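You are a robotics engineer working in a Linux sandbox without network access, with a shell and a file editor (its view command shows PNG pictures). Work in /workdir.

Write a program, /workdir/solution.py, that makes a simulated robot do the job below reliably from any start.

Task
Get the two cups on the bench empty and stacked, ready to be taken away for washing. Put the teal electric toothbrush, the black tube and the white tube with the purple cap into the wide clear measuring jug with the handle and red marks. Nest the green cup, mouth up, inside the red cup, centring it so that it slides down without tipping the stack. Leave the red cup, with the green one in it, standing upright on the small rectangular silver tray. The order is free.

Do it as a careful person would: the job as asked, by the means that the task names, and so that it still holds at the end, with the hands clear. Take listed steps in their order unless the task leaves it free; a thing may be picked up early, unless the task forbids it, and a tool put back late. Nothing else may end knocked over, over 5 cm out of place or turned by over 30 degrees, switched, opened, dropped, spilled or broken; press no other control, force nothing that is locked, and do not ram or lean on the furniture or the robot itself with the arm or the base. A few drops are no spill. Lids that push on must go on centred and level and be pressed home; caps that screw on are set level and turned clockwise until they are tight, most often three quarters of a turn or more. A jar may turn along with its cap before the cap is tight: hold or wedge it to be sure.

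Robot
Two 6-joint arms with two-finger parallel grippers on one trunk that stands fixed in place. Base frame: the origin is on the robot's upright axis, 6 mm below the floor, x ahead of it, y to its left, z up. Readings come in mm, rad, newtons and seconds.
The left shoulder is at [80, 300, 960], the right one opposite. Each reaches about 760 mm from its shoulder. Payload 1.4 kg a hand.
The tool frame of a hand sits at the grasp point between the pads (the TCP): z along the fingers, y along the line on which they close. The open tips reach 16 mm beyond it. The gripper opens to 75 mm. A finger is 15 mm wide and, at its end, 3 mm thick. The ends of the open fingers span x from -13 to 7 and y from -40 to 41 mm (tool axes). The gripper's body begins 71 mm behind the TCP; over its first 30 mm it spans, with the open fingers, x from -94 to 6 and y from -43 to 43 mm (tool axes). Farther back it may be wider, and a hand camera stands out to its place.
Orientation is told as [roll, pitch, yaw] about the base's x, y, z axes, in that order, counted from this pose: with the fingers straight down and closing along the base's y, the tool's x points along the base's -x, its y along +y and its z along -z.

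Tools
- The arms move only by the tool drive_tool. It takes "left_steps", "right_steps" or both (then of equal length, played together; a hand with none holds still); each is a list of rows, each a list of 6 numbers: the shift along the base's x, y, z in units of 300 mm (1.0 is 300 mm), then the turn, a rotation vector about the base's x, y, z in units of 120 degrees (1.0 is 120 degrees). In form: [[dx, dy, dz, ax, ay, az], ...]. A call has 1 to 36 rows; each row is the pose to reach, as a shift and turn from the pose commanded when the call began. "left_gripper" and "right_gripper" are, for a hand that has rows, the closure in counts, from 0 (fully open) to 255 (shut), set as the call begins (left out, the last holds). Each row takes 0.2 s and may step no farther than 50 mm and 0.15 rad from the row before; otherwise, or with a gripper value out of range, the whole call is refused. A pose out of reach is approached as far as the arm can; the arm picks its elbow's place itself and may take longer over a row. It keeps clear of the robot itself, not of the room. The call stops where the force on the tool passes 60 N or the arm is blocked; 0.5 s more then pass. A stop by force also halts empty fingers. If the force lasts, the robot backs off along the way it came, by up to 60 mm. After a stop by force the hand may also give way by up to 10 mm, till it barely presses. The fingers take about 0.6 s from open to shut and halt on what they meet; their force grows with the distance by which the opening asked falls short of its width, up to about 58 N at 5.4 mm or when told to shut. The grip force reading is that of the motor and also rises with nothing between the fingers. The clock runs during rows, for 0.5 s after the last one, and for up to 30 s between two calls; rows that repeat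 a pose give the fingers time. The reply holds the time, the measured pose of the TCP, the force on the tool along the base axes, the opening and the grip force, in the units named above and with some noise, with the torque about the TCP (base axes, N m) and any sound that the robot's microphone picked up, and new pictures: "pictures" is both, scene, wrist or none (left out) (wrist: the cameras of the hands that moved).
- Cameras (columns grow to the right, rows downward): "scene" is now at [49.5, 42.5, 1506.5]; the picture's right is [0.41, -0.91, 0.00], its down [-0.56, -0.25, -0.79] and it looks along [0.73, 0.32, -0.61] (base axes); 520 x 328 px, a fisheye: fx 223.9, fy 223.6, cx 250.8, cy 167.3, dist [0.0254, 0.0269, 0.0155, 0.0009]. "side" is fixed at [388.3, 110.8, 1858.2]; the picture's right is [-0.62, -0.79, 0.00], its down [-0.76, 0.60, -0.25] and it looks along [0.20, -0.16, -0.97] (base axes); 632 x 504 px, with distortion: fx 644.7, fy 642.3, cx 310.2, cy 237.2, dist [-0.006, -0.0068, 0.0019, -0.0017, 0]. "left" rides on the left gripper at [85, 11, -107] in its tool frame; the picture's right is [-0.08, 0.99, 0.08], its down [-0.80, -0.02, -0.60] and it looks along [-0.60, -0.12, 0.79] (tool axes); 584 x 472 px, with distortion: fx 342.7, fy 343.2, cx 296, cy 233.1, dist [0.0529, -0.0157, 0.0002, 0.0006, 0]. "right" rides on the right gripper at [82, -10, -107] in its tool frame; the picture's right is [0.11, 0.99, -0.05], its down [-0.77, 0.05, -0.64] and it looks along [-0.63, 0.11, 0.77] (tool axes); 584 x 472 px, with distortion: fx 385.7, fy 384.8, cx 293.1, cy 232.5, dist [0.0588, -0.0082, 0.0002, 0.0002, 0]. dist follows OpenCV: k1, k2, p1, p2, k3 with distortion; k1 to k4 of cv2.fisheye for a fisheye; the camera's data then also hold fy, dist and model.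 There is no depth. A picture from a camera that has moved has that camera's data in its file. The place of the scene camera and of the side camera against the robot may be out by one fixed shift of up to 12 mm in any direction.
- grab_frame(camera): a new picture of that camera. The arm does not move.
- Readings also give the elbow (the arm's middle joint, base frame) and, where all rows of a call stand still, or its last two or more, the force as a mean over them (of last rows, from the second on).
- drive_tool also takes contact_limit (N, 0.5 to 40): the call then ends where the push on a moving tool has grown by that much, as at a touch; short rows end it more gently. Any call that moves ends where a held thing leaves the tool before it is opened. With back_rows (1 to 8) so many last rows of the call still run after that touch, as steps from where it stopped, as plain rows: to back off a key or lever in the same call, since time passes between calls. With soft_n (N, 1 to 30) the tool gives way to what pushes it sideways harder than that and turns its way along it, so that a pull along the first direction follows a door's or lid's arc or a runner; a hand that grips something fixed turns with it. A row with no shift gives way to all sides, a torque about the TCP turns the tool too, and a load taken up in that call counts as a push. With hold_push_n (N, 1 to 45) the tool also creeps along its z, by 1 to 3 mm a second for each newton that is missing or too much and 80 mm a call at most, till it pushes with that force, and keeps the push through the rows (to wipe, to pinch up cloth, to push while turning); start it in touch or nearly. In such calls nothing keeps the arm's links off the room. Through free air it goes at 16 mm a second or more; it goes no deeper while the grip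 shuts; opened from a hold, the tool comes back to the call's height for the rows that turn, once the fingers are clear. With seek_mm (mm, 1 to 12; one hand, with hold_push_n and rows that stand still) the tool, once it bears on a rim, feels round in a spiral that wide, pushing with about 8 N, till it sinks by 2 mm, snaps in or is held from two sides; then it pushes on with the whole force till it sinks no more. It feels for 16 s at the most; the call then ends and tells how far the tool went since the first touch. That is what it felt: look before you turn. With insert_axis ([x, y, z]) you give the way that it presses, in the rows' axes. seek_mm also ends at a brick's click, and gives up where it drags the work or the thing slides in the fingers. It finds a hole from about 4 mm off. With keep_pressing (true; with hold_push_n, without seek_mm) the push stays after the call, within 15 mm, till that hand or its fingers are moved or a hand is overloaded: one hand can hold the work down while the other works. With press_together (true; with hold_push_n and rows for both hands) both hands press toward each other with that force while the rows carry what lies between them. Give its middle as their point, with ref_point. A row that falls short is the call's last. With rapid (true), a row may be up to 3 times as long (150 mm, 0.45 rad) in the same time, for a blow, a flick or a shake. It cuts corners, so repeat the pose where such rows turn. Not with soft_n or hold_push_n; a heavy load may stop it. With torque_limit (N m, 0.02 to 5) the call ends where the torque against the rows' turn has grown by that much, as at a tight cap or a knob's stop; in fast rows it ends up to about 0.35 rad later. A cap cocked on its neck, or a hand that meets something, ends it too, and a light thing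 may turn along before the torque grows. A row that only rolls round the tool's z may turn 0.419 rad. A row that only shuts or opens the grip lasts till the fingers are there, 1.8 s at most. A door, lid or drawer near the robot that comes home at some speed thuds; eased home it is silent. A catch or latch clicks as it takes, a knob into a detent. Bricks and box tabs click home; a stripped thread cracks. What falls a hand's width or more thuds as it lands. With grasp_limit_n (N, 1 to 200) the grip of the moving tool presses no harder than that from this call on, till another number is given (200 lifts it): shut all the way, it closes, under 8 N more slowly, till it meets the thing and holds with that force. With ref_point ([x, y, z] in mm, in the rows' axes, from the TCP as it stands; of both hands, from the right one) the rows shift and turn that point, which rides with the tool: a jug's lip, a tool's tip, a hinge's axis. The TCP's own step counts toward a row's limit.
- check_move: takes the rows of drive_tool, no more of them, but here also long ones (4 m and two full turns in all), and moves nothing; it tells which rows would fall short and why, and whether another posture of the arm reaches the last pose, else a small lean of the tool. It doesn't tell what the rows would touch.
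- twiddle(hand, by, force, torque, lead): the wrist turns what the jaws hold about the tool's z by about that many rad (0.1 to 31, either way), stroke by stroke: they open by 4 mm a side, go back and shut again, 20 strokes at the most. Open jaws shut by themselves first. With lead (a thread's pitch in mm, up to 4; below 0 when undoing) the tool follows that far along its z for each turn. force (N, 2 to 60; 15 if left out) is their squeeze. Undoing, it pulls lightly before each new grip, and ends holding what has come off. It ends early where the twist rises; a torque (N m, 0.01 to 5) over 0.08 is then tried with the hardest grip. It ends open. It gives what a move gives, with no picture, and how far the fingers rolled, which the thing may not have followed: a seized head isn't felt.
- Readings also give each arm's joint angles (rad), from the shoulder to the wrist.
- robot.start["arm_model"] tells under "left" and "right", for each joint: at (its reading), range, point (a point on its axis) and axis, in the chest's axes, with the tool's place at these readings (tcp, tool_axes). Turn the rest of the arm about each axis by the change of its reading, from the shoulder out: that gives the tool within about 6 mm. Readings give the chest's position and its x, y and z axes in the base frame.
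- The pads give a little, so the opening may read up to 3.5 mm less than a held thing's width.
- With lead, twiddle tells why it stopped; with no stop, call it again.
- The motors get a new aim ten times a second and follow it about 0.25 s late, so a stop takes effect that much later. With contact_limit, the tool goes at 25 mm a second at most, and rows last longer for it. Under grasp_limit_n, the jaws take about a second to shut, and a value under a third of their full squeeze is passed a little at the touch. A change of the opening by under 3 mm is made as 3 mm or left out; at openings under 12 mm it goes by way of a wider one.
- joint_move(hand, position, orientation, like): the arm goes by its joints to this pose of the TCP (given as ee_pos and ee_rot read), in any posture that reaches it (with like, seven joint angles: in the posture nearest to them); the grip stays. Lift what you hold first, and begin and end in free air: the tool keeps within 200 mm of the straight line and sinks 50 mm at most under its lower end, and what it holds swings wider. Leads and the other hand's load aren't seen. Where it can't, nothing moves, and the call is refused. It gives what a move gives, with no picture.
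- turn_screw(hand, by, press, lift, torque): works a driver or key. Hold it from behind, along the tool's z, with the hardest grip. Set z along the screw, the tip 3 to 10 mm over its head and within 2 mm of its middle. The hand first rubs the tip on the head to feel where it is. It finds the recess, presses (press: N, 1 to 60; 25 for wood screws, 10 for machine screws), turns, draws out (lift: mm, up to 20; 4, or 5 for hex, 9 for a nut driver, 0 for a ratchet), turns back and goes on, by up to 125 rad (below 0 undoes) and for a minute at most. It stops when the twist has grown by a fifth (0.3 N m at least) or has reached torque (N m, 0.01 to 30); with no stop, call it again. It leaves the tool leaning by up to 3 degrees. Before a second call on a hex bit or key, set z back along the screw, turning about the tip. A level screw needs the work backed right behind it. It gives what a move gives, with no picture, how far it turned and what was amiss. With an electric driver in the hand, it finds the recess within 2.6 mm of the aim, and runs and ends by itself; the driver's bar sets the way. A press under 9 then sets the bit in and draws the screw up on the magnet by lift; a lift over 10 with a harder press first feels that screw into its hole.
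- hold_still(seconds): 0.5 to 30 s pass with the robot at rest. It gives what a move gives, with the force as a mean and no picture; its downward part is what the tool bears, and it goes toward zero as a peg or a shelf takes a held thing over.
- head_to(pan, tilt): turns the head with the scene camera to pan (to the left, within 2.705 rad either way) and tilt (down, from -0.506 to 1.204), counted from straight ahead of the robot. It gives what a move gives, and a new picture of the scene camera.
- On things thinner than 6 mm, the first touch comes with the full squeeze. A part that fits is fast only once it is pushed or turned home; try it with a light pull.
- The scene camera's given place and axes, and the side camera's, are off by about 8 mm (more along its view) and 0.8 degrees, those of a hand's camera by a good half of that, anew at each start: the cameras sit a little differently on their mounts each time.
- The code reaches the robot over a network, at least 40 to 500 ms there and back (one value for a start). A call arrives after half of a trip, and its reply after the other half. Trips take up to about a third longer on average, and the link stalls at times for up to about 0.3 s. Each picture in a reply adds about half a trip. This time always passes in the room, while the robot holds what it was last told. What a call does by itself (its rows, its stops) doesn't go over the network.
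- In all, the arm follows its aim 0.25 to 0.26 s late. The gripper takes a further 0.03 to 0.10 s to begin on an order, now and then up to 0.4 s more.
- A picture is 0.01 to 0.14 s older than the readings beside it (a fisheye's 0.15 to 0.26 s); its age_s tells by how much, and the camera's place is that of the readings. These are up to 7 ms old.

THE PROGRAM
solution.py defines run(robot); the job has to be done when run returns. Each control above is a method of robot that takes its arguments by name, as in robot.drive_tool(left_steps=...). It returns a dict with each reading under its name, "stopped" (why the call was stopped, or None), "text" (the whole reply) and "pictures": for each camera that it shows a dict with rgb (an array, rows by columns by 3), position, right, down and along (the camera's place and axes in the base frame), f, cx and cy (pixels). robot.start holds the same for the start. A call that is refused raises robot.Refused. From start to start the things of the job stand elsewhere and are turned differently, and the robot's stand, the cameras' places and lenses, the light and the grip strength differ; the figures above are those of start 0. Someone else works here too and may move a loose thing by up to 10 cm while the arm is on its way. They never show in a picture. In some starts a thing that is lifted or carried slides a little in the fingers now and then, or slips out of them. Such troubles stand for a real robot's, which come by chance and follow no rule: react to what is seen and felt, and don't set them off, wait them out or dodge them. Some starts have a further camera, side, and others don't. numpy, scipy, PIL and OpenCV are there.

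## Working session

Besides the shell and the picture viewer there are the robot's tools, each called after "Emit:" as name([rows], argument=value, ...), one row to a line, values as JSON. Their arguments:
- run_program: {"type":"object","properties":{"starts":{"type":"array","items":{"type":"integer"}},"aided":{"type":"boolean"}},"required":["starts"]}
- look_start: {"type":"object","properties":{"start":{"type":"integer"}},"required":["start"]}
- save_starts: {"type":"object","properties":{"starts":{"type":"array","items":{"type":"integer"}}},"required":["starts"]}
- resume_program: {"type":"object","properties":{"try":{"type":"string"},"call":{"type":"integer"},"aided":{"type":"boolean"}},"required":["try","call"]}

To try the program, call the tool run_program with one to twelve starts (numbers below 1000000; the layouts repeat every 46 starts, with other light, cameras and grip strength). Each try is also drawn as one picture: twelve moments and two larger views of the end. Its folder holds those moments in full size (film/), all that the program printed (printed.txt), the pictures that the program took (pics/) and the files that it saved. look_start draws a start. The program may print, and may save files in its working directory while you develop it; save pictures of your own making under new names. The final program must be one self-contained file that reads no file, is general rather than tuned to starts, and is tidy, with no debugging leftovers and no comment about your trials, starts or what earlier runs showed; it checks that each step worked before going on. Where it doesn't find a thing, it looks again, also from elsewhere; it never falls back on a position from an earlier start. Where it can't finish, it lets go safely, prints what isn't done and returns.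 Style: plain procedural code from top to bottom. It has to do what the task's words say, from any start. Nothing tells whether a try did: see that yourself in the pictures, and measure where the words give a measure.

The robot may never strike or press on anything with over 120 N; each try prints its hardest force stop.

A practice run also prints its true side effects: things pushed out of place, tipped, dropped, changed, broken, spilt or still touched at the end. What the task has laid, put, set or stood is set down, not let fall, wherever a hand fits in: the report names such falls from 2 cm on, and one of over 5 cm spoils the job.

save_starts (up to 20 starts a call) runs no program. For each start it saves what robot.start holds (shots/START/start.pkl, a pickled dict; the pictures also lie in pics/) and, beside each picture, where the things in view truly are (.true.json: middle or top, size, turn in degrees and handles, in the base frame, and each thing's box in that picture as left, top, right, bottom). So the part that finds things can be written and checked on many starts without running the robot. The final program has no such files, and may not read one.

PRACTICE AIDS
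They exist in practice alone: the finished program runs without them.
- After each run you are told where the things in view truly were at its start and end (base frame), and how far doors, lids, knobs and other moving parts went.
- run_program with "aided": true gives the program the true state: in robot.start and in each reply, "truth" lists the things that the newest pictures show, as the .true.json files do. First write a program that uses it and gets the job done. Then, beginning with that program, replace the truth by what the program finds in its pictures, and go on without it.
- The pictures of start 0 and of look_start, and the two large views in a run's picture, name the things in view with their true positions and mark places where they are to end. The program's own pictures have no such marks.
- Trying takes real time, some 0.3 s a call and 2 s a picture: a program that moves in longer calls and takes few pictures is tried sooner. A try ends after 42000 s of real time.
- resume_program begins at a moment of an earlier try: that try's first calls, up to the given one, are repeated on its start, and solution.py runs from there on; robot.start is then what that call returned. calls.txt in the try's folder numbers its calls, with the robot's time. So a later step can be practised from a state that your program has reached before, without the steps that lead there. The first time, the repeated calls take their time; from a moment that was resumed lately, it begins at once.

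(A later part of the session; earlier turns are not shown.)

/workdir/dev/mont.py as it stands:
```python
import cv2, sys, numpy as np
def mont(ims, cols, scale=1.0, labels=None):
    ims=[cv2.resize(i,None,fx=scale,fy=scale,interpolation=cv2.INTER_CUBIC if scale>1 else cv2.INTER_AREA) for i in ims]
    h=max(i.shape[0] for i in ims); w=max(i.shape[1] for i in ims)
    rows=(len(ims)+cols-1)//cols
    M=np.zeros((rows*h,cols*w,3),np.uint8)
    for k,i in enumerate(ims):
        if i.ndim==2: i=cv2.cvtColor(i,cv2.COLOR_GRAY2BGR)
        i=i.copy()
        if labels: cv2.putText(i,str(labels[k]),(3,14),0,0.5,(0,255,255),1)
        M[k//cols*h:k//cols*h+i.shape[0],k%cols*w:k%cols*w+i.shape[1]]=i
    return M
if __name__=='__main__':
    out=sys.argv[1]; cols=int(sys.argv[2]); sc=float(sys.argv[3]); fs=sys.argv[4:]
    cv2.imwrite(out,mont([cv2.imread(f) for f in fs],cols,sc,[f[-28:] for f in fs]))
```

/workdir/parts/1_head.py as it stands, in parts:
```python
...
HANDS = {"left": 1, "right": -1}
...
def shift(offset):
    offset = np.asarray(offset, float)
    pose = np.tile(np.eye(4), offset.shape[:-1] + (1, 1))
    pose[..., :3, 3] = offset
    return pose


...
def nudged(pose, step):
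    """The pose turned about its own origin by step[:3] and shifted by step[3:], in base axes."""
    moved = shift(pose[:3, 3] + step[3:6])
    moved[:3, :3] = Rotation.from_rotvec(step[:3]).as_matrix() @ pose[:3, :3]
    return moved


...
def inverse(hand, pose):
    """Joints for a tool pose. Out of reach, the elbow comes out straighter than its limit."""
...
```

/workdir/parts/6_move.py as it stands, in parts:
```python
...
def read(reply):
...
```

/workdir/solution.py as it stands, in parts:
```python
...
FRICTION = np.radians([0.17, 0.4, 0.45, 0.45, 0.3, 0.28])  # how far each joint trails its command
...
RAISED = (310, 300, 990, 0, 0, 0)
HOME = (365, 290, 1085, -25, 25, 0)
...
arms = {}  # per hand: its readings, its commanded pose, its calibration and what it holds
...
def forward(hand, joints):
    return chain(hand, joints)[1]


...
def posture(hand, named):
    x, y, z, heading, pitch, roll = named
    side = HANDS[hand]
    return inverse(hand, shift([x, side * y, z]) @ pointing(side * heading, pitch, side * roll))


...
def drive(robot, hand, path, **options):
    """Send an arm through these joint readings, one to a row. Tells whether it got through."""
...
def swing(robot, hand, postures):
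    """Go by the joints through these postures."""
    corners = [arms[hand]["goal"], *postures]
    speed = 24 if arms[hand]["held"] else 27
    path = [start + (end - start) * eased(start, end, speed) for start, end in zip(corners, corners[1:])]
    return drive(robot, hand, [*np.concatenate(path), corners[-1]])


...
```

```bash
cd /workdir && ls runs; cat > dev/fric.py <<'E'
exec(open('/workdir/dev/off.py').read())
def series(path):
    L=pickle.load(open(path+'/log.pkl','rb'));out=[]
    def told(r,h):
        p=shift(r[h+'_ee_pos']);p[:3,:3]=Rotation.from_euler('xyz',r[h+'_ee_rot']).as_matrix()*[-1,1,-1];return p
    aim={h:told(L[0][2],h) for h in HANDS};q={h:inverse(h,aim[h]) for h in HANDS}
    for i,(n,kw,r) in enumerate(L):
        if n!='drive_tool': continue
        for h in HANDS:
            if h+'_steps' not in kw: continue
            rows=np.array(kw[h+'_steps']);P=np.array([aim[h]]+[nudged(aim[h],np.r_[np.radians(x[3:]*120),x[:3]*300]) for x in rows])
            A=inverse(h,P);q1=inverse(h,told(r,h));aim[h]=P[-1]
            if r['stopped'] or 'out of reach' in r['text']: aim[h]=told(r,h)
            else: out.append(dict(i=i,h=h,A=A,q0=q[h],q1=q1,held=r[h+'_grip_force']>5,F=r[h+'_ft_force']))
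            q[h]=q1
    return out
if __name__=='__main__':
    np.set_printoptions(precision=2)
    for d in series(sys.argv[1]):
        if d['i']>48 and d['h']==sys.argv[2]: print(d['i'],len(d['A'])-1,int(d['held']),'q',np.degrees(d['q1'][1:4]).round(),'dA',np.degrees(d['A'][-1]-d['A'][0]),'dq',np.degrees(d['q1']-d['q0']),'q-A',np.degrees(d['q1']-d['A'][-1]))
E
python3 dev/fric.py runs/009_start0 right | sed 's/  */ /g' | head -90
```

```text
003_start0
004_start0
004_start1
004_start2
004_start3
005_start0
005_start1
005_start13
005_start17
005_start2
005_start24
005_start29
005_start3
005_start34
005_start4
005_start5
005_start7
006_start0
007_start0
008_start0
009_start0
49 7 0 q [-1. 82. 77.] dA [0. 0. 0. 0. 0. 0.] dq [-0.01 -0.08 -0.13 0.15 -0.18 0.31] q-A [ 0.42 0.13 0.06 -0.1 0.44 0.27]
51 36 0 q [30. 68. 58.] dA [ 34.62 32.12 -13.69 -19.62 52.55 77.4 ] dq [ 34.05 31.44 -13.62 -19.11 51.63 76.94] q-A [-0.15 -0.55 0.13 0.41 -0.48 -0.18]
52 3 0 q [31. 68. 58.] dA [ 0.24 0.22 -0.09 -0.13 0.36 0.53] dq [ 0.14 0.14 -0.12 0.01 0.28 0.37] q-A [-0.25 -0.63 0.1 0.54 -0.56 -0.35]
55 24 0 q [25. 84. 37.] dA [ -5.41 -6.94 16.8 -20.86 -9.66 -14.2 ] dq [ -4.93 -5.41 16.01 -20.65 -8.53 -13.22] q-A [ 0.24 0.91 -0.69 0.76 0.58 0.64]
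56 2 0 q [24. 85. 36.] dA [-0.06 -0.4 0.19 -0.24 -0.22 -0.29] dq [-0.14 -0.84 1.06 -0.98 -0.59 -0.87] q-A [0.16 0.47 0.18 0.02 0.21 0.06]
57 8 0 q [27. 85. 34.] dA [-1.73 3.72 -0.32 -3.78 -0.94 -1.71] dq [-1.64 3.06 -0.62 -2.55 -0.71 -1.32] q-A [ 0.25 -0.19 -0.11 1.25 0.44 0.45]
58 2 0 q [27. 84. 32.] dA [-0.02 0.16 -0.72 -0.45 0.18 0.24] dq [-0.19 0.01 -0.42 -1.24 -0.06 -0.36] q-A [ 0.08 -0.34 0.18 0.47 0.2 -0.16]
59 2 0 q [27. 85. 33.] dA [0.25 0.15 0.45 1.44 0.31 0.8 ] dq [ 0.21 0.08 0.41 0.71 -0. 0.74] q-A [ 0.04 -0.41 0.15 -0.26 -0.11 -0.22]
60 2 0 q [27. 85. 33.] dA [-0.07 0.09 -0.64 -0.1 0.31 -0.52] dq [-0.11 -0.04 0.07 -0.06 0.03 -0.3 ] q-A [ 0.01 -0.55 0.86 -0.22 -0.39 0.01]
61 2 0 q [27. 84. 33.] dA [ 0.09 0.12 -0.25 0.06 0.2 0.08] dq [-0. 0.07 -0.48 0.16 0.12 0.1 ] q-A [-0.08 -0.6 0.63 -0.12 -0.47 0.03]
62 7 1 q [28. 84. 34.] dA [0. 0. 0. 0. 0. 0.] dq [ 0.04 0.31 -0.79 0.45 0.33 0.04] q-A [-0.04 -0.29 -0.16 0.33 -0.13 0.07]
63 9 1 q [28. 78. 41.] dA [ 0. -1.42 -6.41 7.07 0. 0. ] dq [-0.02 -0.04 -5.81 7.14 0.04 0.02] q-A [-0.06 1.09 0.44 0.41 -0.09 0.09]
64 2 1 q [27. 78. 40.] dA [ 0.06 -0.64 0.98 -1.46 -0.8 -0.24] dq [-0.03 -0.53 0.13 -0.64 -0.81 -0.26] q-A [-0.15 1.2 -0.41 1.22 -0.1 0.07]
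66 35 1 q [24. 67. 25.] dA [-10.39 -2.02 -11.96 -15.26 -24.32 -38.62] dq [-10.07 -3.53 -10.78 -14.73 -24.06 -38.49] q-A [ 0.17 -0.3 0.76 1.74 0.16 0.2 ]
71 7 1 q [24. 68. 25.] dA [ 1.19 -1.59 1.92 0.61 -12.92 -8.15] dq [ 0.93 -0.18 1.22 -0.25 -12.82 -7.99] q-A [-0.09 1.1 0.06 0.88 0.26 0.36]
72 5 1 q [23. 71. 23.] dA [ 0. -0.52 3.07 -2.99 0.01 0. ] dq [-0.06 -0.22 2.62 -2.16 -0.02 -0.08] q-A [-0.15 1.39 -0.39 1.71 0.24 0.28]
73 2 1 q [23. 71. 22.] dA [-0.17 -0.37 0. -0.43 0.4 0.16] dq [-0.12 -0.38 0.32 -0.59 0.01 0.01] q-A [-0.09 1.38 -0.08 1.55 -0.15 0.13]
74 2 1 q [23. 71. 22.] dA [ 0.01 -0.07 -0.87 0.15 0.38 0.14] dq [ 0.06 -0.12 0. -0.11 0.39 0. ] q-A [-0.04 1.33 0.79 1.29 -0.15 -0.01]
75 2 1 q [23. 71. 22.] dA [-0.08 0.1 -0.53 0.46 -0.44 0.13] dq [-0.02 -0.12 -0.27 0.1 0.01 0.04] q-A [ 0.02 1.11 1.06 0.93 0.3 -0.1 ]
76 2 1 q [23. 71. 22.] dA [-0.05 0.4 -0.04 0.19 -0.39 0.05] dq [-0.1 -0.07 -0.29 0.05 -0.27 0.12] q-A [-0.03 0.65 0.81 0.79 0.42 -0.02]
79 30 1 q [45. 53. 34.] dA [ -0.97 22.92 -17.19 12.35 -4.13 -3.55] dq [ -0.73 22.02 -17.41 11.95 -4.14 -3.3 ] q-A [ 0.21 -0.25 0.58 0.39 0.42 0.23]
80 2 1 q [45. 55. 34.] dA [ 0.03 0.53 1.27 0.07 0.12 -0.05] dq [ 0.03 0.12 1.57 -0.21 0.02 -0.01] q-A [ 0.22 -0.66 0.88 0.12 0.32 0.27]
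81 2 1 q [46. 53. 35.] dA [-0.02 0.43 -1.78 0.23 0.08 -0.04] dq [ 0.02 0.8 -1.65 0.63 0.19 -0.06] q-A [ 0.26 -0.28 1.01 0.52 0.43 0.25]
82 8 1 q [46. 54. 34.] dA [ 0. -0.57 3.03 -2.86 -0. -0. ] dq [-0.08 -0. 0.75 -1.21 -0.09 0.04] q-A [ 0.18 0.28 -1.26 2.17 0.35 0.28]
85 7 0 q [45. 54. 33.] dA [0. 0. 0. 0. 0. 0.] dq [ 0.04 -0.05 0.28 -0.61 0.11 0.03] q-A [ 0.22 0.23 -0.98 1.56 0.45 0.31]
86 16 0 q [34. 64. 34.] dA [ -1.15 -11.68 8.45 3.22 -0.83 -0.83] dq [ -1.23 -11.09 9.4 1.33 -1.09 -0.96] q-A [ 0.14 0.82 -0.04 -0.33 0.19 0.18]
87 7 0 q [34. 64. 34.] dA [0. 0. 0. 0. 0. 0.] dq [ 0. -0. 0.03 -0.02 0. 0. ] q-A [ 0.14 0.82 -0.01 -0.35 0.19 0.18]
90 7 0 q [34. 64. 34.] dA [0. 0. 0. 0. 0. 0.] dq [0. 0. 0. 0. 0. 0.] q-A [ 0.14 0.82 -0.01 -0.35 0.19 0.18]
92 36 0 q [ 21. 117. -48.] dA [ 2.82 -13.31 53.61 -83.95 -33.09 7.07] dq [ 2.6 -13.39 53.1 -82.47 -32.6 6.3 ] q-A [-0.09 0.74 -0.53 1.12 0.68 -0.59]
93 7 0 q [ 20. 121. -54.] dA [ 0.14 -0.77 3.71 -5.3 -1.84 0.37] dq [ 0.2 -0.85 3.93 -5.66 -1.99 0.69] q-A [-0.04 0.66 -0.31 0.76 0.53 -0.27]
96 11 0 q [ 26. 113. -53.] dA [ 3.13 6.48 -7.99 2.27 3.73 0. ] dq [ 2.98 5.42 -7.18 0.7 2.78 0.38] q-A [-0.18 -0.4 0.5 -0.8 -0.42 0.11]
97 2 0 q [ 26. 115. -53.] dA [ 0.06 -0.38 1.75 0.78 0.17 -0.83] dq [ 0.2 -0.05 1.32 0.61 0.53 -0.6 ] q-A [-0.05 -0.08 0.07 -0.97 -0.06 0.33]
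98 11 0 q [ 28. 109. -50.] dA [ 2.26 3.6 -6.24 1.98 2.26 0. ] dq [ 2.09 2.88 -5.69 2.88 1.91 -0.4 ] q-A [-0.21 -0.79 0.62 -0.07 -0.4 -0.08]
99 2 0 q [ 29. 109. -50.] dA [ 0.03 0.29 0.25 -1.33 0.02 0.98] dq [ 0.06 0.32 -0.08 -0.52 0.35 0.65] q-A [-0.18 -0.77 0.29 0.74 -0.08 -0.41]
100 2 0 q [ 29. 109. -50.] dA [-0.03 0.04 0.46 -0.01 -0.67 -0.09] dq [ 0.08 0.07 0.05 -0.12 -0.09 0.01] q-A [-0.07 -0.73 -0.12 0.63 0.5 -0.31]
101 2 0 q [ 29. 109. -50.] dA [-0.16 -0.06 0.33 0.3 -0.37 -0.1 ] dq [-0.05 0.03 0.02 -0.04 -0.11 -0.01] q-A [ 0.04 -0.64 -0.43 0.29 0.76 -0.22]
102 7 1 q [ 29. 109. -51.] dA [0. 0. 0. 0. 0. 0.] dq [-0.09 0.05 0.08 -0.1 -0.38 0.05] q-A [-0.06 -0.59 -0.35 0.18 0.38 -0.17]
103 21 1 q [ 21. 98. -28.] dA [ -0. -9.57 -13.2 22.04 0.02 0. ] dq [ -0.03 -7.68 -11.63 22.38 -0.22 0.05] q-A [-0.08 1.3 1.23 0.53 0.14 -0.12]
104 2 1 q [ 20. 97. -29.] dA [ 0.11 -0.92 -0.66 -1.52 0.96 -0.29] dq [ 0.09 -1.06 -0.76 -0.57 0.65 -0.1 ] q-A [-0.1 1.16 1.13 1.48 -0.18 0.07]
107 23 1 q [ 27. 72. -11.] dA [-16.2 8.43 -24.9 17.06 7.98 0.11] dq [-15.97 6.91 -24.77 17.52 7.73 -0.2 ] q-A [ 0.14 -0.36 1.26 1.93 -0.42 -0.25]
113 11 1 q [ 22. 83. -20.] dA [ -3.55 -6.42 11.88 -8.87 -16.05 2.96] dq [ -3.41 -4.88 10.63 -8.66 -14.91 2.72] q-A [ 0.28 1.18 0.01 2.14 0.72 -0.49]
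114 5 1 q [ 22. 85. -22.] dA [ 0. 0.27 2.17 -2.25 0.02 -0. ] dq [-0.05 0.07 1.89 -1.85 -0.22 0.01] q-A [ 0.22 0.97 -0.27 2.54 0.47 -0.48]
115 2 1 q [ 22. 85. -23.] dA [-0.04 -0.34 0.35 -0.92 -0.21 0.17] dq [ 0.02 -0.18 0.61 -1.44 -0.21 0.24] q-A [ 0.29 1.13 -0.01 2.01 0.48 -0.42]
116 2 1 q [ 22. 85. -23.] dA [-0.06 -0. -0.48 0.48 -0.02 -0.04] dq [-0.08 0.05 -0.07 0.02 -0.19 0.01] q-A [ 0.26 1.19 0.39 1.55 0.31 -0.37]
119 30 1 q [ 31. 105. -56.] dA [ -0.53 10.72 20.95 -33.6 -0.18 3.93] dq [ -0.61 9.19 20.28 -32.94 -0.17 3.56] q-A [ 0.19 -0.34 -0.28 2.21 0.31 -0.75]
120 2 1 q [ 32. 106. -57.] dA [ 0.13 0.54 0.19 -0.13 0.33 0.26] dq [ 0.04 0.61 0.51 -0.53 0.06 0.64] q-A [ 0.09 -0.27 0.04 1.82 0.05 -0.36]
121 2 1 q [ 32. 106. -57.] dA [ 0.08 0.05 -0.76 1.01 0.2 -0.64] dq [-0.04 0.06 0.04 -0.12 -0.04 0.02] q-A [-0.03 -0.26 0.85 0.69 -0.19 0.3 ]
122 2 1 q [ 32. 105. -56.] dA [ 0.14 0. -0.61 0.57 0.28 -0.44] dq [ 0.17 0.01 -0.43 1.06 0.12 -0.67] q-A [-0.01 -0.24 1.04 1.18 -0.34 0.07]
123 2 1 q [ 32. 105. -56.] dA [-0.11 -0.04 0.3 -1.36 0.02 0.68] dq [-0.06 0. -0.02 -0.64 0.01 0.21] q-A [ 0.04 -0.21 0.73 1.9 -0.35 -0.4 ]
124 6 1 q [ 33. 106. -58.] dA [-0. 1. 1.24 -1.53 0. 0. ] dq [ 0.01 1.04 0.37 -1.61 0.14 0.34] q-A [ 0.05 -0.17 -0.15 1.82 -0.21 -0.07]
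127 7 0 q [ 33. 106. -59.] dA [0. 0. 0. 0. 0. 0.] dq [-0.04 0.07 0.09 -1.16 -0.08 0. ] q-A [ 0.01 -0.09 -0.05 0.66 -0.29 -0.06]
128 16 0 q [ 28. 116. -66.] dA [-6.39 -6.13 10.94 -8.09 -6.71 1.8 ] dq [-6.18 -5.41 10.52 -7.4 -5.91 1.3 ] q-A [ 0.22 0.62 -0.47 1.35 0.51 -0.56]
129 7 0 q [ 28. 117. -68.] dA [0. 0. 0. 0. 0. 0.] dq [-0.15 -0.02 0.24 -1.25 -0.38 0.54] q-A [ 0.07 0.6 -0.23 0.09 0.13 -0.02]
132 7 0 q [ 28. 117. -68.] dA [0. 0. 0. 0. 0. 0.] dq [0. 0. 0. 0. 0. 0.] q-A [ 0.07 0.6 -0.23 0.09 0.13 -0.02]
134 36 0 q [ 29. 92. -27.] dA [ 36.64 2.72 -24.52 40.55 67.47 -5.42] dq [ 36.31 1.58 -24.25 40.56 66.9 -4.95] q-A [-0.26 -0.54 0.04 0.11 -0.44 0.46]
135 5 0 q [ 30. 92. -27.] dA [ 2.54 1.12 -0.02 0.31 4.67 -0.37] dq [ 2.45 0.95 -0.09 0.14 4.54 -0.54] q-A [-0.35 -0.7 -0.03 -0.06 -0.57 0.29]
138 14 0 q [ 37. 82. -24.] dA [ -1.83 7.27 -10.52 3.08 -2.89 -0.44] dq [-1.23 7.2 -9.83 2.55 -1.72 -0.55] q-A [ 0.25 -0.78 0.66 -0.59 0.6 0.18]
139 2 0 q [ 38. 83. -23.] dA [-0.08 0.42 1.09 0.92 -0.36 -0.04] dq [-0.26 0.66 0.13 1.33 -0.8 0.03] q-A [ 0.07 -0.54 -0.3 -0.18 0.16 0.25]
140 2 0 q [ 38. 83. -22.] dA [ 0.24 -0.34 0.34 0.26 0.74 -0.06] dq [ 0.16 0. -0.03 0.7 0.46 -0.03] q-A [-0.01 -0.2 -0.66 0.26 -0.12 0.28]
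141 16 0 q [ 43. 74. -20.] dA [-0.82 6.03 -9.88 3.11 -1.15 -0.13] dq [-0.47 5.42 -8.37 2.17 -0.24 -0.16] q-A [ 0.34 -0.82 0.85 -0.68 0.79 0.25]
142 2 0 q [ 44. 74. -20.] dA [-0.19 0.2 -0.26 0.45 -0.45 -0.01] dq [-0.24 0.25 -0.51 0.57 -0.39 -0.24] q-A [ 0.3 -0.77 0.6 -0.56 0.85 0.01]
143 2 0 q [ 44. 74. -20.] dA [-0. 0. 0.53 -0.01 -0.14 0.46] dq [-0.18 -0.04 0.14 -0.05 -0.64 0.04] q-A [ 0.12 -0.82 0.21 -0.6 0.35 -0.41]
144 2 0 q [ 44. 74. -19.] dA [0.27 0.04 0.15 0.04 0.97 0.38] dq [ 0.12 0.03 -0.06 0.74 0.37 0.64] q-A [-0.03 -0.83 -0. 0.09 -0.25 -0.15]
145 2 0 q [ 44. 74. -20.] dA [ 0.08 0.02 0.32 -1.45 0.07 -0.87] dq [ 0.09 0.15 -0.05 -1.01 0.33 -0.4 ] q-A [-0.02 -0.7 -0.37 0.54 0.01 0.32]
146 7 1 q [ 44. 74. -21.] dA [0. 0. 0. 0. 0. 0.] dq [-0.08 -0.02 0.42 -0.62 -0.19 -0.2 ] q-A [-0.11 -0.72 0.05 -0.08 -0.18 0.11]
147 27 1 q [43. 51. 6.] dA [ -0. -0.92 -24.44 25.56 -0.01 0. ] dq [ -0.03 -0.51 -22.94 26.74 -0.02 -0.03] q-A [-0.14 -0.31 1.55 1.1 -0.19 0.09]
148 2 1 q [43. 50. 5.] dA [ 0.13 -1.21 -0.84 -1.81 -0.06 0.37] dq [ 0.12 0.02 -1.3 -0.93 0.11 0.3 ] q-A [-0.15 0.91 1.1 1.98 -0.02 0.01]
149 2 1 q [43. 50. 5.] dA [-0.06 -0.43 0.67 -0.17 -0.29 -0.23] dq [-0.01 -0.1 0.18 -0.44 -0.18 -0.15] q-A [-0.1 1.24 0.61 1.71 0.09 0.09]
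152 26 1 q [30. 60. 9.] dA [-13.32 -13.71 10.56 3.32 4.6 1.14] dq [-13.06 -13.31 9.5 4.17 4.2 0.62] q-A [ 0.16 1.63 -0.45 2.55 -0.3 -0.42]
158 6 1 q [30. 61. 7.] dA [ 2.59 0.32 0.66 -1.79 9.03 0.9 ] dq [ 2.21 -0.1 1.28 -2.22 9. 1.2 ] q-A [-0.21 1.21 0.17 2.13 -0.33 -0.12]
159 6 1 q [29. 64. 4.] dA [-0. -0.84 3.27 -2.66 -0.01 0. ] dq [ 0.04 -0.38 2.86 -2.37 0.04 -0.02] q-A [-0.17 1.67 -0.24 2.42 -0.28 -0.14]
160 2 1 q [28. 65. 3.] dA [-0.14 -0.69 0.39 -0.39 0.17 -0.42] dq [-0.15 -0.96 0.84 -0.93 0.32 -0.23] q-A [-0.19 1.4 0.21 1.87 -0.13 0.05]
161 2 1 q [29. 64. 4.] dA [ 0.09 0.25 -0.98 1.24 -0.25 0.05] dq [ 0.21 0.07 -0.45 1.06 0.04 -0.01] q-A [-0.07 1.22 0.75 1.69 0.16 -0.01]
162 2 1 q [28. 64. 3.] dA [-0.23 0.06 0.25 -1.37 -0.34 0.07] dq [-0.2 -0.14 0.32 -1.32 -0.55 0.01] q-A [-0.04 1.01 0.83 1.73 -0.04 -0.07]
163 2 1 q [28. 64. 4.] dA [ 0.08 0.43 -0.57 1.47 0.68 0.06] dq [ 0.09 0.04 -0.07 0.48 0.27 -0.01] q-A [-0.04 0.62 1.32 0.74 -0.46 -0.14]
166 33 1 q [ 31. 93. -28.] dA [ -0.24 2.96 29.85 -32.88 -1.64 -1.03] dq [ -0.09 2.16 28.5 -31.36 -0.69 -0.73] q-A [ 0.11 -0.18 -0.03 2.26 0.49 0.16]
167 2 1 q [ 31. 93. -29.] dA [-0.11 0.51 0.23 -0.3 -0.18 0.3 ] dq [-0.11 0.46 0.44 -0.77 -0.4 0. ] q-A [ 0.11 -0.24 0.17 1.8 0.28 -0.13]
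168 2 1 q [ 31. 93. -28.] dA [ 0.07 0.15 -0.41 1.07 0.36 0.29] dq [-0.04 0.04 0.11 0.67 -0.1 0.29] q-A [-0. -0.35 0.69 1.39 -0.19 -0.13]
169 2 1 q [ 31. 93. -28.] dA [ 0.13 0.12 -0.71 -0.77 0.58 -0.3 ] dq [ 0.1 0.29 -0.57 0.08 0.44 -0.04] q-A [-0.04 -0.18 0.82 2.25 -0.33 0.13]
170 6 1 q [ 32. 93. -29.] dA [-0. 0.64 1.72 -1.78 0. -0. ] dq [ 0.06 0.62 0.48 -1.17 0.17 -0. ] q-A [ 0.02 -0.2 -0.41 2.86 -0.15 0.13]
173 7 0 q [ 32. 94. -31.] dA [0. 0. 0. 0. 0. 0.] dq [-0.08 -0.07 0.22 -1.88 -0.1 0.01] q-A [-0.07 -0.27 -0.19 0.99 -0.25 0.14]
174 19 0 q [ 21. 108. -36.] dA [ 3.85 -11.78 14.51 -4.82 3.9 1.04] dq [ 3.8 -10.8 14.43 -5.35 4.06 0.75] q-A [-0.11 0.71 -0.27 0.46 -0.1 -0.15]
175 7 0 q [ 21. 108. -36.] dA [0. 0. 0. 0. 0. 0.] dq [-0.06 -0.05 0.16 -0.28 -0.23 -0.01] q-A [-0.17 0.66 -0.12 0.17 -0.33 -0.16]
179 36 0 q [14. 90. 16.] dA [ 4.98 -6.91 -19.26 52.66 -13.44 -109.2 ] dq [ 5.1 -7.11 -18.42 52.15 -12.79 -108.67] q-A [-0.05 0.46 0.72 -0.33 0.32 0.37]
180 4 0 q [14. 89. 16.] dA [ 0.1 -0.08 -0.24 0.88 -0.25 -2.12] dq [ 0.01 0.02 -0.39 0.75 -0.2 -2.29] q-A [-0.13 0.56 0.56 -0.46 0.37 0.19]
193 17 0 q [ -2. 114. 0.] dA [ 4.95 -16.62 24.86 -16.73 2.26 7.92] dq [ 4.61 -15.94 24.18 -16.05 1.68 7.8 ] q-A [-0.47 1.24 -0.12 0.22 -0.21 0.08]
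196 36 0 q [22. 85. 38.] dA [ -1.88 25.11 -30.47 39.71 -33.65 119.84] dq [ -1.85 23.56 -28.25 37.35 -33.96 118.81] q-A [-0.44 -0.31 2.1 -2.14 -0.52 -0.95]
197 8 0 q [23. 83. 40.] dA [-0.11 1.66 -2.02 2.65 -2.26 8.19] dq [-0.1 1.58 -1.92 2.59 -2.41 8.47] q-A [-0.43 -0.39 2.2 -2.2 -0.67 -0.68]
226 16 0 q [29. 87. 13.] dA [ 2.96 6.23 4.25 -27.54 -6.08 40.05] dq [ 2.85 6.24 3.43 -27.44 -5.54 40.49] q-A [-0.55 -0.38 1.38 -2.1 -0.13 -0.24]
228 36 0 q [31. 61. 37.] dA [ -6.53 0.67 -25.33 23.01 28.74 -141.53] dq [ -6.09 1.23 -25.4 24.46 28.24 -141.08] q-A [-0.11 0.18 1.31 -0.65 -0.63 0.21]
```

```bash
cd /workdir && cat parts/*.py > solution.py && cat >> solution.py <<'E'

def run(robot):
    for hand in HANDS:
        arms[hand] = {"errors": np.zeros(15), "way": np.zeros(6), "lead": np.zeros(6), "held": None}
    read(robot.start)
    for hand, arm in arms.items():
        arm.update(goal=arm["joints"], aim=forward(hand, arm["joints"]))
    FRICTION[:] = 0
    for named in (RAISED, HOME):
        for hand in HANDS:
            swing(robot, hand, [posture(hand, named)])
    rng = np.random.default_rng(0)
    for hand, named in (("left", (560, 150, 1090, -20, 65, 0)), ("right", (640, 150, 1120, -10, 85, 0))):
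        q = posture(hand, named)
        swing(robot, hand, [q])
        for rep in range(2):
            s = rng.choice([-1, 1], 6)
            for a in (3, 3, 3, 2.6, 2.3, 2.0, 2.0, 1.8, 1.6, 1.4, 1.4, 1.2, 1.1, 1.0, 0, 0, 0, 0.6, 0.8, 1.0, 1.2, 1.4, 1.5, 1.6, 1.6):
                drive(robot, hand, [q + np.radians(a) * s] * 2)
        swing(robot, hand, [posture(hand, HOME)])
E
cat dev/wrap.py >> solution.py
```

```text
(no output)
```

Emit:
run_program(starts=[1,2,3], aided=true)

```text
start 1: the program ran to its end; ended at 19 s after 6 calls; force stops 0; side effects: none; picture: runs/010_start1/film.png
truly, at the start (base frame, mm): electric toothbrush middle [533.0, 84.0, 920.0], turned 77.0 degrees; measuring jug middle [537.0, -179.0, 884.0], turned -174.0 degrees; face wash tube middle [661.0, 96.0, 912.0], turned 68.0 degrees; hair gel tube middle [567.0, 5.0, 874.0], turned -127.0 degrees; rinse mug middle [533.0, 84.0, 854.0], turned 77.0 degrees; red cup middle [661.0, 96.0, 859.0], turned 68.0 degrees; jewellery tray middle [545.0, 248.0, 820.0], turned -46.0 degrees; toothbrush button middle [550.0, 80.0, 912.0], slid to -0.0 (shut 0.0, open 3.0); gold bangle middle [626.0, 417.0, 817.0], turned 88.0 degrees; toothbrush head middle [540.0, 82.0, 1017.0], turned to 0.0 degrees (shut 0.0, open 360.0); silver locket middle [629.0, 496.0, 818.0], turned 88.0 degrees; polish drawer middle [641.0, 413.0, 690.0], slid to 0.0 (shut 0.0, open 240.0); wide middle drawer middle [618.0, -89.0, 708.0], slid to 0.0 (shut 0.0, open 240.0); lipstick cap middle [764.0, -215.0, 863.0], turned -92.0 degrees; lipstick middle [764.0, -215.0, 845.0], turned -92.0 degrees; red nail tips middle [785.0, -291.0, 825.0], turned -92.0 degrees
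truly, at the end (base frame, mm): electric toothbrush middle [533.0, 84.0, 920.0], turned 77.0 degrees; measuring jug middle [537.0, -179.0, 884.0], turned -174.0 degrees; face wash tube middle [661.0, 96.0, 912.0], turned 68.0 degrees; hair gel tube middle [567.0, 5.0, 874.0], turned -127.0 degrees; rinse mug middle [533.0, 84.0, 854.0], turned 77.0 degrees; red cup middle [661.0, 96.0, 859.0], turned 68.0 degrees; jewellery tray middle [545.0, 248.0, 820.0], turned -46.0 degrees; toothbrush head middle [540.0, 82.0, 1017.0], turned to 0.0 degrees (shut 0.0, open 360.0); toothbrush button middle [550.0, 80.0, 912.0], slid to -0.0 (shut 0.0, open 3.0); hair dryer middle [877.0, 85.0, 847.0], turned -92.0 degrees; gold bangle middle [626.0, 417.0, 817.0], turned 88.0 degrees; water beaker middle [819.0, 372.0, 877.0], turned 88.0 degrees; hair dryer switch middle [896.0, 117.0, 859.0], turned to -0.0 degrees (shut 0.0, open 50.0); hot roller middle [906.0, 174.0, 842.0], turned 88.0 degrees
truly, parts that move: toothbrush button slides from 0 (shut) to 3 (open) mm: -0 at the start, -0 to -0 on the way, -0 at the end; toothbrush head turns from 0 (shut) to 360 (open) degrees: 0 at the start, 0 to 0 on the way, 0 at the end; polish drawer slides from 0 (shut) to 240 (open) mm: 0 at the start, 0 to 0 on the way, 0 at the end; wide middle drawer slides from 0 (shut) to 240 (open) mm: 0 at the start, 0 to 0 on the way, 0 at the end; roller drawer slides from 0 (shut) to 240 (open) mm: 0 at the start, 0 to 0 on the way, 0 at the end; hair dryer switch turns from 0 (shut) to 50 (open) degrees: -0 at the start, -0 to -0 on the way, -0 at the end
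Traceback (most recent call last):
  File "solution.py", line 1243, in run
    try: _run(_Robot(robot))
         ~~~~^^^^^^^^^^^^^^^
  File "solution.py", line 1185, in run
    drive(robot, hand, [q + np.radians(a) * s] * 2)
    ~~~~~^^^^^^^^^^^^^^^^^^^^^^^^^^^^^^^^^^^^^^^^^^
  File "solution.py", line 917, in drive
    reply = robot.drive_tool(**{f"{hand}_steps": rows}, **options)
  File "solution.py", line 1202, in call
    r=getattr(s.r,n)(**kw);_keep(n,kw,r)
Refused: row 1 steps farther than a row can; nothing moved

start 2: the program ran to its end; ended at 21 s after 6 calls; force stops 0; side effects: none; picture: runs/010_start2/film.png
truly, at the start (base frame, mm): electric toothbrush middle [502.0, 14.0, 933.0], turned 98.0 degrees; measuring jug middle [581.0, -283.0, 897.0], turned -161.0 degrees; face wash tube middle [645.0, 17.0, 924.0], turned 77.0 degrees; hair gel tube middle [569.0, -102.0, 887.0], turned -32.0 degrees; rinse mug middle [502.0, 14.0, 867.0], turned 98.0 degrees; red cup middle [645.0, 17.0, 872.0], turned 77.0 degrees; jewellery tray middle [612.0, 220.0, 832.0], turned 159.0 degrees; gold bangle middle [544.0, 455.0, 829.0], turned 95.0 degrees; silver locket middle [537.0, 534.0, 830.0], turned 95.0 degrees; polish drawer middle [560.0, 453.0, 703.0], slid to 0.0 (shut 0.0, open 240.0); toothbrush button middle [519.0, 17.0, 924.0], slid to -0.0 (shut 0.0, open 3.0); hair roller middle [587.0, -490.0, 697.0], turned -80.0 degrees; toothbrush head middle [509.0, 16.0, 1029.0], turned to 0.0 degrees (shut 0.0, open 360.0); water beaker middle [752.0, 314.0, 890.0], turned 95.0 degrees; hair roller middle [583.0, -539.0, 697.0], turned -85.0 degrees; wide middle drawer middle [601.0, -47.0, 721.0], slid to 0.0 (shut 0.0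, open 240.0)
truly, at the end (base frame, mm): electric toothbrush middle [502.0, 14.0, 933.0], turned 98.0 degrees; measuring jug middle [581.0, -283.0, 897.0], turned -161.0 degrees; face wash tube middle [645.0, 17.0, 924.0], turned 77.0 degrees; hair gel tube middle [569.0, -102.0, 887.0], turned -32.0 degrees; rinse mug middle [502.0, 14.0, 867.0], turned 98.0 degrees; red cup middle [645.0, 17.0, 872.0], turned 77.0 degrees; jewellery tray middle [612.0, 220.0, 832.0], turned 159.0 degrees; toothbrush head middle [509.0, 16.0, 1029.0], turned to 0.0 degrees (shut 0.0, open 360.0); toothbrush button middle [519.0, 17.0, 924.0], slid to -0.0 (shut 0.0, open 3.0); water beaker middle [752.0, 314.0, 890.0], turned 95.0 degrees; hair dryer middle [836.0, 158.0, 860.0], turned -85.0 degrees; hair dryer switch middle [850.0, 192.0, 872.0], turned to -0.0 degrees (shut 0.0, open 50.0); lipstick cap middle [741.0, -120.0, 876.0], turned -76.0 degrees; gold bangle middle [544.0, 455.0, 829.0], turned 95.0 degrees; lipstick middle [741.0, -120.0, 858.0], turned -76.0 degrees; hot roller middle [880.0, 291.0, 854.0], turned 69.0 degrees
truly, parts that move: polish drawer slides from 0 (shut) to 240 (open) mm: 0 at the start, 0 to 0 on the way, 0 at the end; toothbrush button slides from 0 (shut) to 3 (open) mm: -0 at the start, -0 to -0 on the way, -0 at the end; toothbrush head turns from 0 (shut) to 360 (open) degrees: 0 at the start, 0 to 0 on the way, 0 at the end; wide middle drawer slides from 0 (shut) to 240 (open) mm: 0 at the start, 0 to 0 on the way, 0 at the end; roller drawer slides from 0 (shut) to 240 (open) mm: 46.4 at the start, 46.4 to 46.4 on the way, 46.4 at the end; hair dryer switch turns from 0 (shut) to 50 (open) degrees: -0 at the start, -0 to -0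 on the way, -0 at the end
Traceback (most recent call last):
  File "solution.py", line 1243, in run
    try: _run(_Robot(robot))
         ~~~~^^^^^^^^^^^^^^^
  File "solution.py", line 1185, in run
    drive(robot, hand, [q + np.radians(a) * s] * 2)
    ~~~~~^^^^^^^^^^^^^^^^^^^^^^^^^^^^^^^^^^^^^^^^^^
  File "solution.py", line 917, in drive
    reply = robot.drive_tool(**{f"{hand}_steps": rows}, **options)
  File "solution.py", line 1202, in call
    r=getattr(s.r,n)(**kw);_keep(n,kw,r)
Refused: row 1 steps farther than a row can; nothing moved

start 3: the program ran to its end; ended at 20 s after 6 calls; force stops 0; side effects: none; picture: runs/010_start3/film.png
truly, at the start (base frame, mm): electric toothbrush middle [519.0, 109.0, 928.0], turned 107.0 degrees; measuring jug middle [621.0, -77.0, 892.0], turned -89.0 degrees; face wash tube middle [631.0, 113.0, 919.0], turned 103.0 degrees; hair gel tube middle [508.0, 10.0, 882.0], turned -40.0 degrees; rinse mug middle [519.0, 109.0, 862.0], turned 107.0 degrees; red cup middle [631.0, 113.0, 867.0], turned 103.0 degrees; jewellery tray middle [627.0, 266.0, 827.0], turned 84.0 degrees; gold bangle middle [537.0, 505.0, 824.0], turned 97.0 degrees; toothbrush head middle [526.0, 112.0, 1024.0], turned to 0.0 degrees (shut 0.0, open 360.0); polish drawer middle [553.0, 504.0, 698.0], slid to 0.0 (shut 0.0, open 240.0); silver locket middle [528.0, 584.0, 825.0], turned 97.0 degrees; water beaker middle [740.0, 452.0, 885.0], turned 97.0 degrees; roller drawer middle [672.0, -494.0, 698.0], slid to 0.0 (shut 0.0, open 240.0); lipstick cap middle [758.0, -151.0, 871.0], turned -34.0 degrees; lipstick middle [758.0, -151.0, 853.0], turned -34.0 degrees; lip pencil middle [510.0, 387.0, 515.0], turned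 -83.0 degrees
truly, at the end (base frame, mm): electric toothbrush middle [519.0, 109.0, 928.0], turned 107.0 degrees; measuring jug middle [621.0, -77.0, 892.0], turned -89.0 degrees; face wash tube middle [631.0, 113.0, 919.0], turned 103.0 degrees; hair gel tube middle [508.0, 10.0, 882.0], turned -40.0 degrees; rinse mug middle [519.0, 109.0, 862.0], turned 107.0 degrees; red cup middle [631.0, 113.0, 867.0], turned 103.0 degrees; jewellery tray middle [627.0, 266.0, 827.0], turned 84.0 degrees; toothbrush head middle [526.0, 112.0, 1024.0], turned to 0.0 degrees (shut 0.0, open 360.0); hair dryer middle [839.0, 218.0, 855.0], turned -83.0 degrees; wax tin middle [778.0, -28.0, 852.0], turned -77.0 degrees; hair dryer switch middle [852.0, 253.0, 867.0], turned to -0.0 degrees (shut 0.0, open 50.0); wide middle drawer middle [611.0, 5.0, 716.0], slid to 0.0 (shut 0.0, open 240.0); hot roller middle [813.0, 363.0, 849.0], turned 54.0 degrees; water beaker middle [740.0, 452.0, 885.0], turned 97.0 degrees; lipstick cap middle [758.0, -151.0, 871.0], turned -34.0 degrees; gold bangle middle [537.0, 505.0, 824.0], turned 97.0 degrees
truly, parts that move: toothbrush head turns from 0 (shut) to 360 (open) degrees: 0 at the start, 0 to 0 on the way, 0 at the end; polish drawer slides from 0 (shut) to 240 (open) mm: 0 at the start, 0 to 0 on the way, 0 at the end; roller drawer slides from 0 (shut) to 240 (open) mm: 0 at the start, 0 to 0 on the way, 0 at the end; wide middle drawer slides from 0 (shut) to 240 (open) mm: 0 at the start, 0 to 0 on the way, 0 at the end; hair dryer switch turns from 0 (shut) to 50 (open) degrees: -0 at the start, -0 to -0 on the way, -0 at the end
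Traceback (most recent call last):
  File "solution.py", line 1243, in run
    try: _run(_Robot(robot))
         ~~~~^^^^^^^^^^^^^^^
  File "solution.py", line 1185, in run
    drive(robot, hand, [q + np.radians(a) * s] * 2)
    ~~~~~^^^^^^^^^^^^^^^^^^^^^^^^^^^^^^^^^^^^^^^^^^
  File "solution.py", line 917, in drive
    reply = robot.drive_tool(**{f"{hand}_steps": rows}, **options)
  File "solution.py", line 1202, in call
    r=getattr(s.r,n)(**kw);_keep(n,kw,r)
Refused: row 1 steps farther than a row can; nothing moved
```

```bash
cd /workdir && sed -i 's/for a in (3, 3, 3, 2.6/for a in (0.8, 1.5, 3, 3, 3, 2.6/' solution.py && grep -n "for a in (0.8" solution.py && sed -i 's/1.4, 1.5, 1.6, 1.6):/1.4, 1.5, 1.6, 1.6, 0):/' solution.py
```

```text
1184:            for a in (0.8, 1.5, 3, 3, 3, 2.6, 2.3, 2.0, 2.0, 1.8, 1.6, 1.4, 1.4, 1.2, 1.1, 1.0, 0, 0, 0, 0.6, 0.8, 1.0, 1.2, 1.4, 1.5, 1.6, 1.6):
```

Emit:
run_program(starts=[1,2], aided=true)

```text
start 1: the program ran to its end; ended at 157 s after 120 calls; force stops 0; side effects: none; picture: runs/011_start1/film.png
truly, at the start (base frame, mm): electric toothbrush middle [533.0, 84.0, 920.0], turned 77.0 degrees; measuring jug middle [537.0, -179.0, 884.0], turned -174.0 degrees; face wash tube middle [661.0, 96.0, 912.0], turned 68.0 degrees; hair gel tube middle [567.0, 5.0, 874.0], turned -127.0 degrees; rinse mug middle [533.0, 84.0, 854.0], turned 77.0 degrees; red cup middle [661.0, 96.0, 859.0], turned 68.0 degrees; jewellery tray middle [545.0, 248.0, 820.0], turned -46.0 degrees; toothbrush button middle [550.0, 80.0, 912.0], slid to -0.0 (shut 0.0, open 3.0); gold bangle middle [626.0, 417.0, 817.0], turned 88.0 degrees; toothbrush head middle [540.0, 82.0, 1017.0], turned to 0.0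 degrees (shut 0.0, open 360.0); silver locket middle [629.0, 496.0, 818.0], turned 88.0 degrees; polish drawer middle [641.0, 413.0, 690.0], slid to 0.0 (shut 0.0, open 240.0); wide middle drawer middle [618.0, -89.0, 708.0], slid to 0.0 (shut 0.0, open 240.0); lipstick cap middle [764.0, -215.0, 863.0], turned -92.0 degrees; lipstick middle [764.0, -215.0, 845.0], turned -92.0 degrees; red nail tips middle [785.0, -291.0, 825.0], turned -92.0 degrees
truly, at the end (base frame, mm): electric toothbrush middle [533.0, 84.0, 920.0], turned 77.0 degrees; measuring jug middle [537.0, -179.0, 884.0], turned -174.0 degrees; face wash tube middle [661.0, 96.0, 912.0], turned 68.0 degrees; hair gel tube middle [567.0, 5.0, 874.0], turned -127.0 degrees; rinse mug middle [533.0, 84.0, 854.0], turned 77.0 degrees; red cup middle [661.0, 96.0, 859.0], turned 68.0 degrees; jewellery tray middle [545.0, 248.0, 820.0], turned -46.0 degrees; toothbrush head middle [540.0, 82.0, 1017.0], turned to 0.0 degrees (shut 0.0, open 360.0); toothbrush button middle [550.0, 80.0, 912.0], slid to -0.0 (shut 0.0, open 3.0); gold bangle middle [626.0, 417.0, 817.0], turned 88.0 degrees; silver locket middle [629.0, 496.0, 818.0], turned 88.0 degrees
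truly, parts that move: toothbrush button slides from 0 (shut) to 3 (open) mm: -0 at the start, -0 to -0 on the way, -0 at the end; toothbrush head turns from 0 (shut) to 360 (open) degrees: 0 at the start, 0 to 0 on the way, 0 at the end; polish drawer slides from 0 (shut) to 240 (open) mm: 0 at the start, 0 to 0 on the way, 0 at the end; wide middle drawer slides from 0 (shut) to 240 (open) mm: 0 at the start, 0 to 0 on the way, 0 at the end; roller drawer slides from 0 (shut) to 240 (open) mm: 0 at the start, 0 to 0 on the way, 0 at the end; hair dryer switch turns from 0 (shut) to 50 (open) degrees: -0 at the start, -0 to -0 on the way, -0 at the end

start 2: the program ran to its end; ended at 188 s after 120 calls; force stops 0; side effects: none; picture: runs/011_start2/film.png
truly, at the start (base frame, mm): electric toothbrush middle [502.0, 14.0, 933.0], turned 98.0 degrees; measuring jug middle [581.0, -283.0, 897.0], turned -161.0 degrees; face wash tube middle [645.0, 17.0, 924.0], turned 77.0 degrees; hair gel tube middle [569.0, -102.0, 887.0], turned -32.0 degrees; rinse mug middle [502.0, 14.0, 867.0], turned 98.0 degrees; red cup middle [645.0, 17.0, 872.0], turned 77.0 degrees; jewellery tray middle [612.0, 220.0, 832.0], turned 159.0 degrees; gold bangle middle [544.0, 455.0, 829.0], turned 95.0 degrees; silver locket middle [537.0, 534.0, 830.0], turned 95.0 degrees; polish drawer middle [560.0, 453.0, 703.0], slid to 0.0 (shut 0.0, open 240.0); toothbrush button middle [519.0, 17.0, 924.0], slid to -0.0 (shut 0.0, open 3.0); hair roller middle [587.0, -490.0, 697.0], turned -80.0 degrees; toothbrush head middle [509.0, 16.0, 1029.0], turned to 0.0 degrees (shut 0.0, open 360.0); water beaker middle [752.0, 314.0, 890.0], turned 95.0 degrees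; hair roller middle [583.0, -539.0, 697.0], turned -85.0 degrees; wide middle drawer middle [601.0, -47.0, 721.0], slid to 0.0 (shut 0.0, open 240.0)
truly, at the end (base frame, mm): electric toothbrush middle [502.0, 14.0, 933.0], turned 98.0 degrees; measuring jug middle [581.0, -283.0, 897.0], turned -161.0 degrees; face wash tube middle [645.0, 17.0, 924.0], turned 77.0 degrees; hair gel tube middle [569.0, -102.0, 887.0], turned -32.0 degrees; rinse mug middle [502.0, 14.0, 867.0], turned 98.0 degrees; red cup middle [645.0, 17.0, 872.0], turned 77.0 degrees; jewellery tray middle [612.0, 220.0, 832.0], turned 159.0 degrees; toothbrush head middle [509.0, 16.0, 1029.0], turned to 0.0 degrees (shut 0.0, open 360.0); toothbrush button middle [519.0, 17.0, 924.0], slid to -0.0 (shut 0.0, open 3.0); gold bangle middle [544.0, 455.0, 829.0], turned 95.0 degrees; silver locket middle [537.0, 534.0, 830.0], turned 95.0 degrees; water beaker middle [752.0, 314.0, 890.0], turned 95.0 degrees
truly, parts that move: polish drawer slides from 0 (shut) to 240 (open) mm: 0 at the start, 0 to 0 on the way, 0 at the end; toothbrush button slides from 0 (shut) to 3 (open) mm: -0 at the start, -0 to -0 on the way, -0 at the end; toothbrush head turns from 0 (shut) to 360 (open) degrees: 0 at the start, 0 to 0 on the way, 0 at the end; wide middle drawer slides from 0 (shut) to 240 (open) mm: 0 at the start, 0 to 0 on the way, 0 at the end; roller drawer slides from 0 (shut) to 240 (open) mm: 46.4 at the start, 46.4 to 46.4 on the way, 46.4 at the end; hair dryer switch turns from 0 (shut) to 50 (open) degrees: -0 at the start, -0 to -0 on the way, -0 at the end
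```

```bash
cd /workdir && cat > /tmp/f.py <<'E'
import sys;sys.argv=['x']
__name__='x';exec(open('/workdir/dev/fric.py').read())
im=np.full((1000,1500,3),255,np.uint8)
for k,(st,h) in enumerate([(1,'left'),(1,'right'),(2,'left'),(2,'right')]):
    D=[d for d in series(f'runs/011_start{st}') if d['h']==h and len(d['A'])==3]
    A=np.degrees([d['A'][-1] for d in D]);Q=np.degrees([d['q1'] for d in D]);z=A[-1].copy();A-=z;Q-=z
    for j in range(6):
        o=np.array([j*250+125,k*250+125])
        cv2.line(im,o-[120,0],o+[120,0],(200,200,200));cv2.line(im,o-[0,120],o+[0,120],(200,200,200))
        for y in(-1,-.5,.5,1): cv2.line(im,o+[-120,int(y*100)],o+[120,int(y*100)],(235,235,235))
        P=np.int32(o+np.c_[A[:,j]*38,-(Q-A)[:,j]*100]);cv2.polylines(im,[P],False,(200,0,0),1,cv2.LINE_AA)
        for p in P: cv2.circle(im,p,2,(0,0,255),-1)
cv2.imwrite('/tmp/a.png',im)
E
python3 /tmp/f.py
```

```text
(no output)
```

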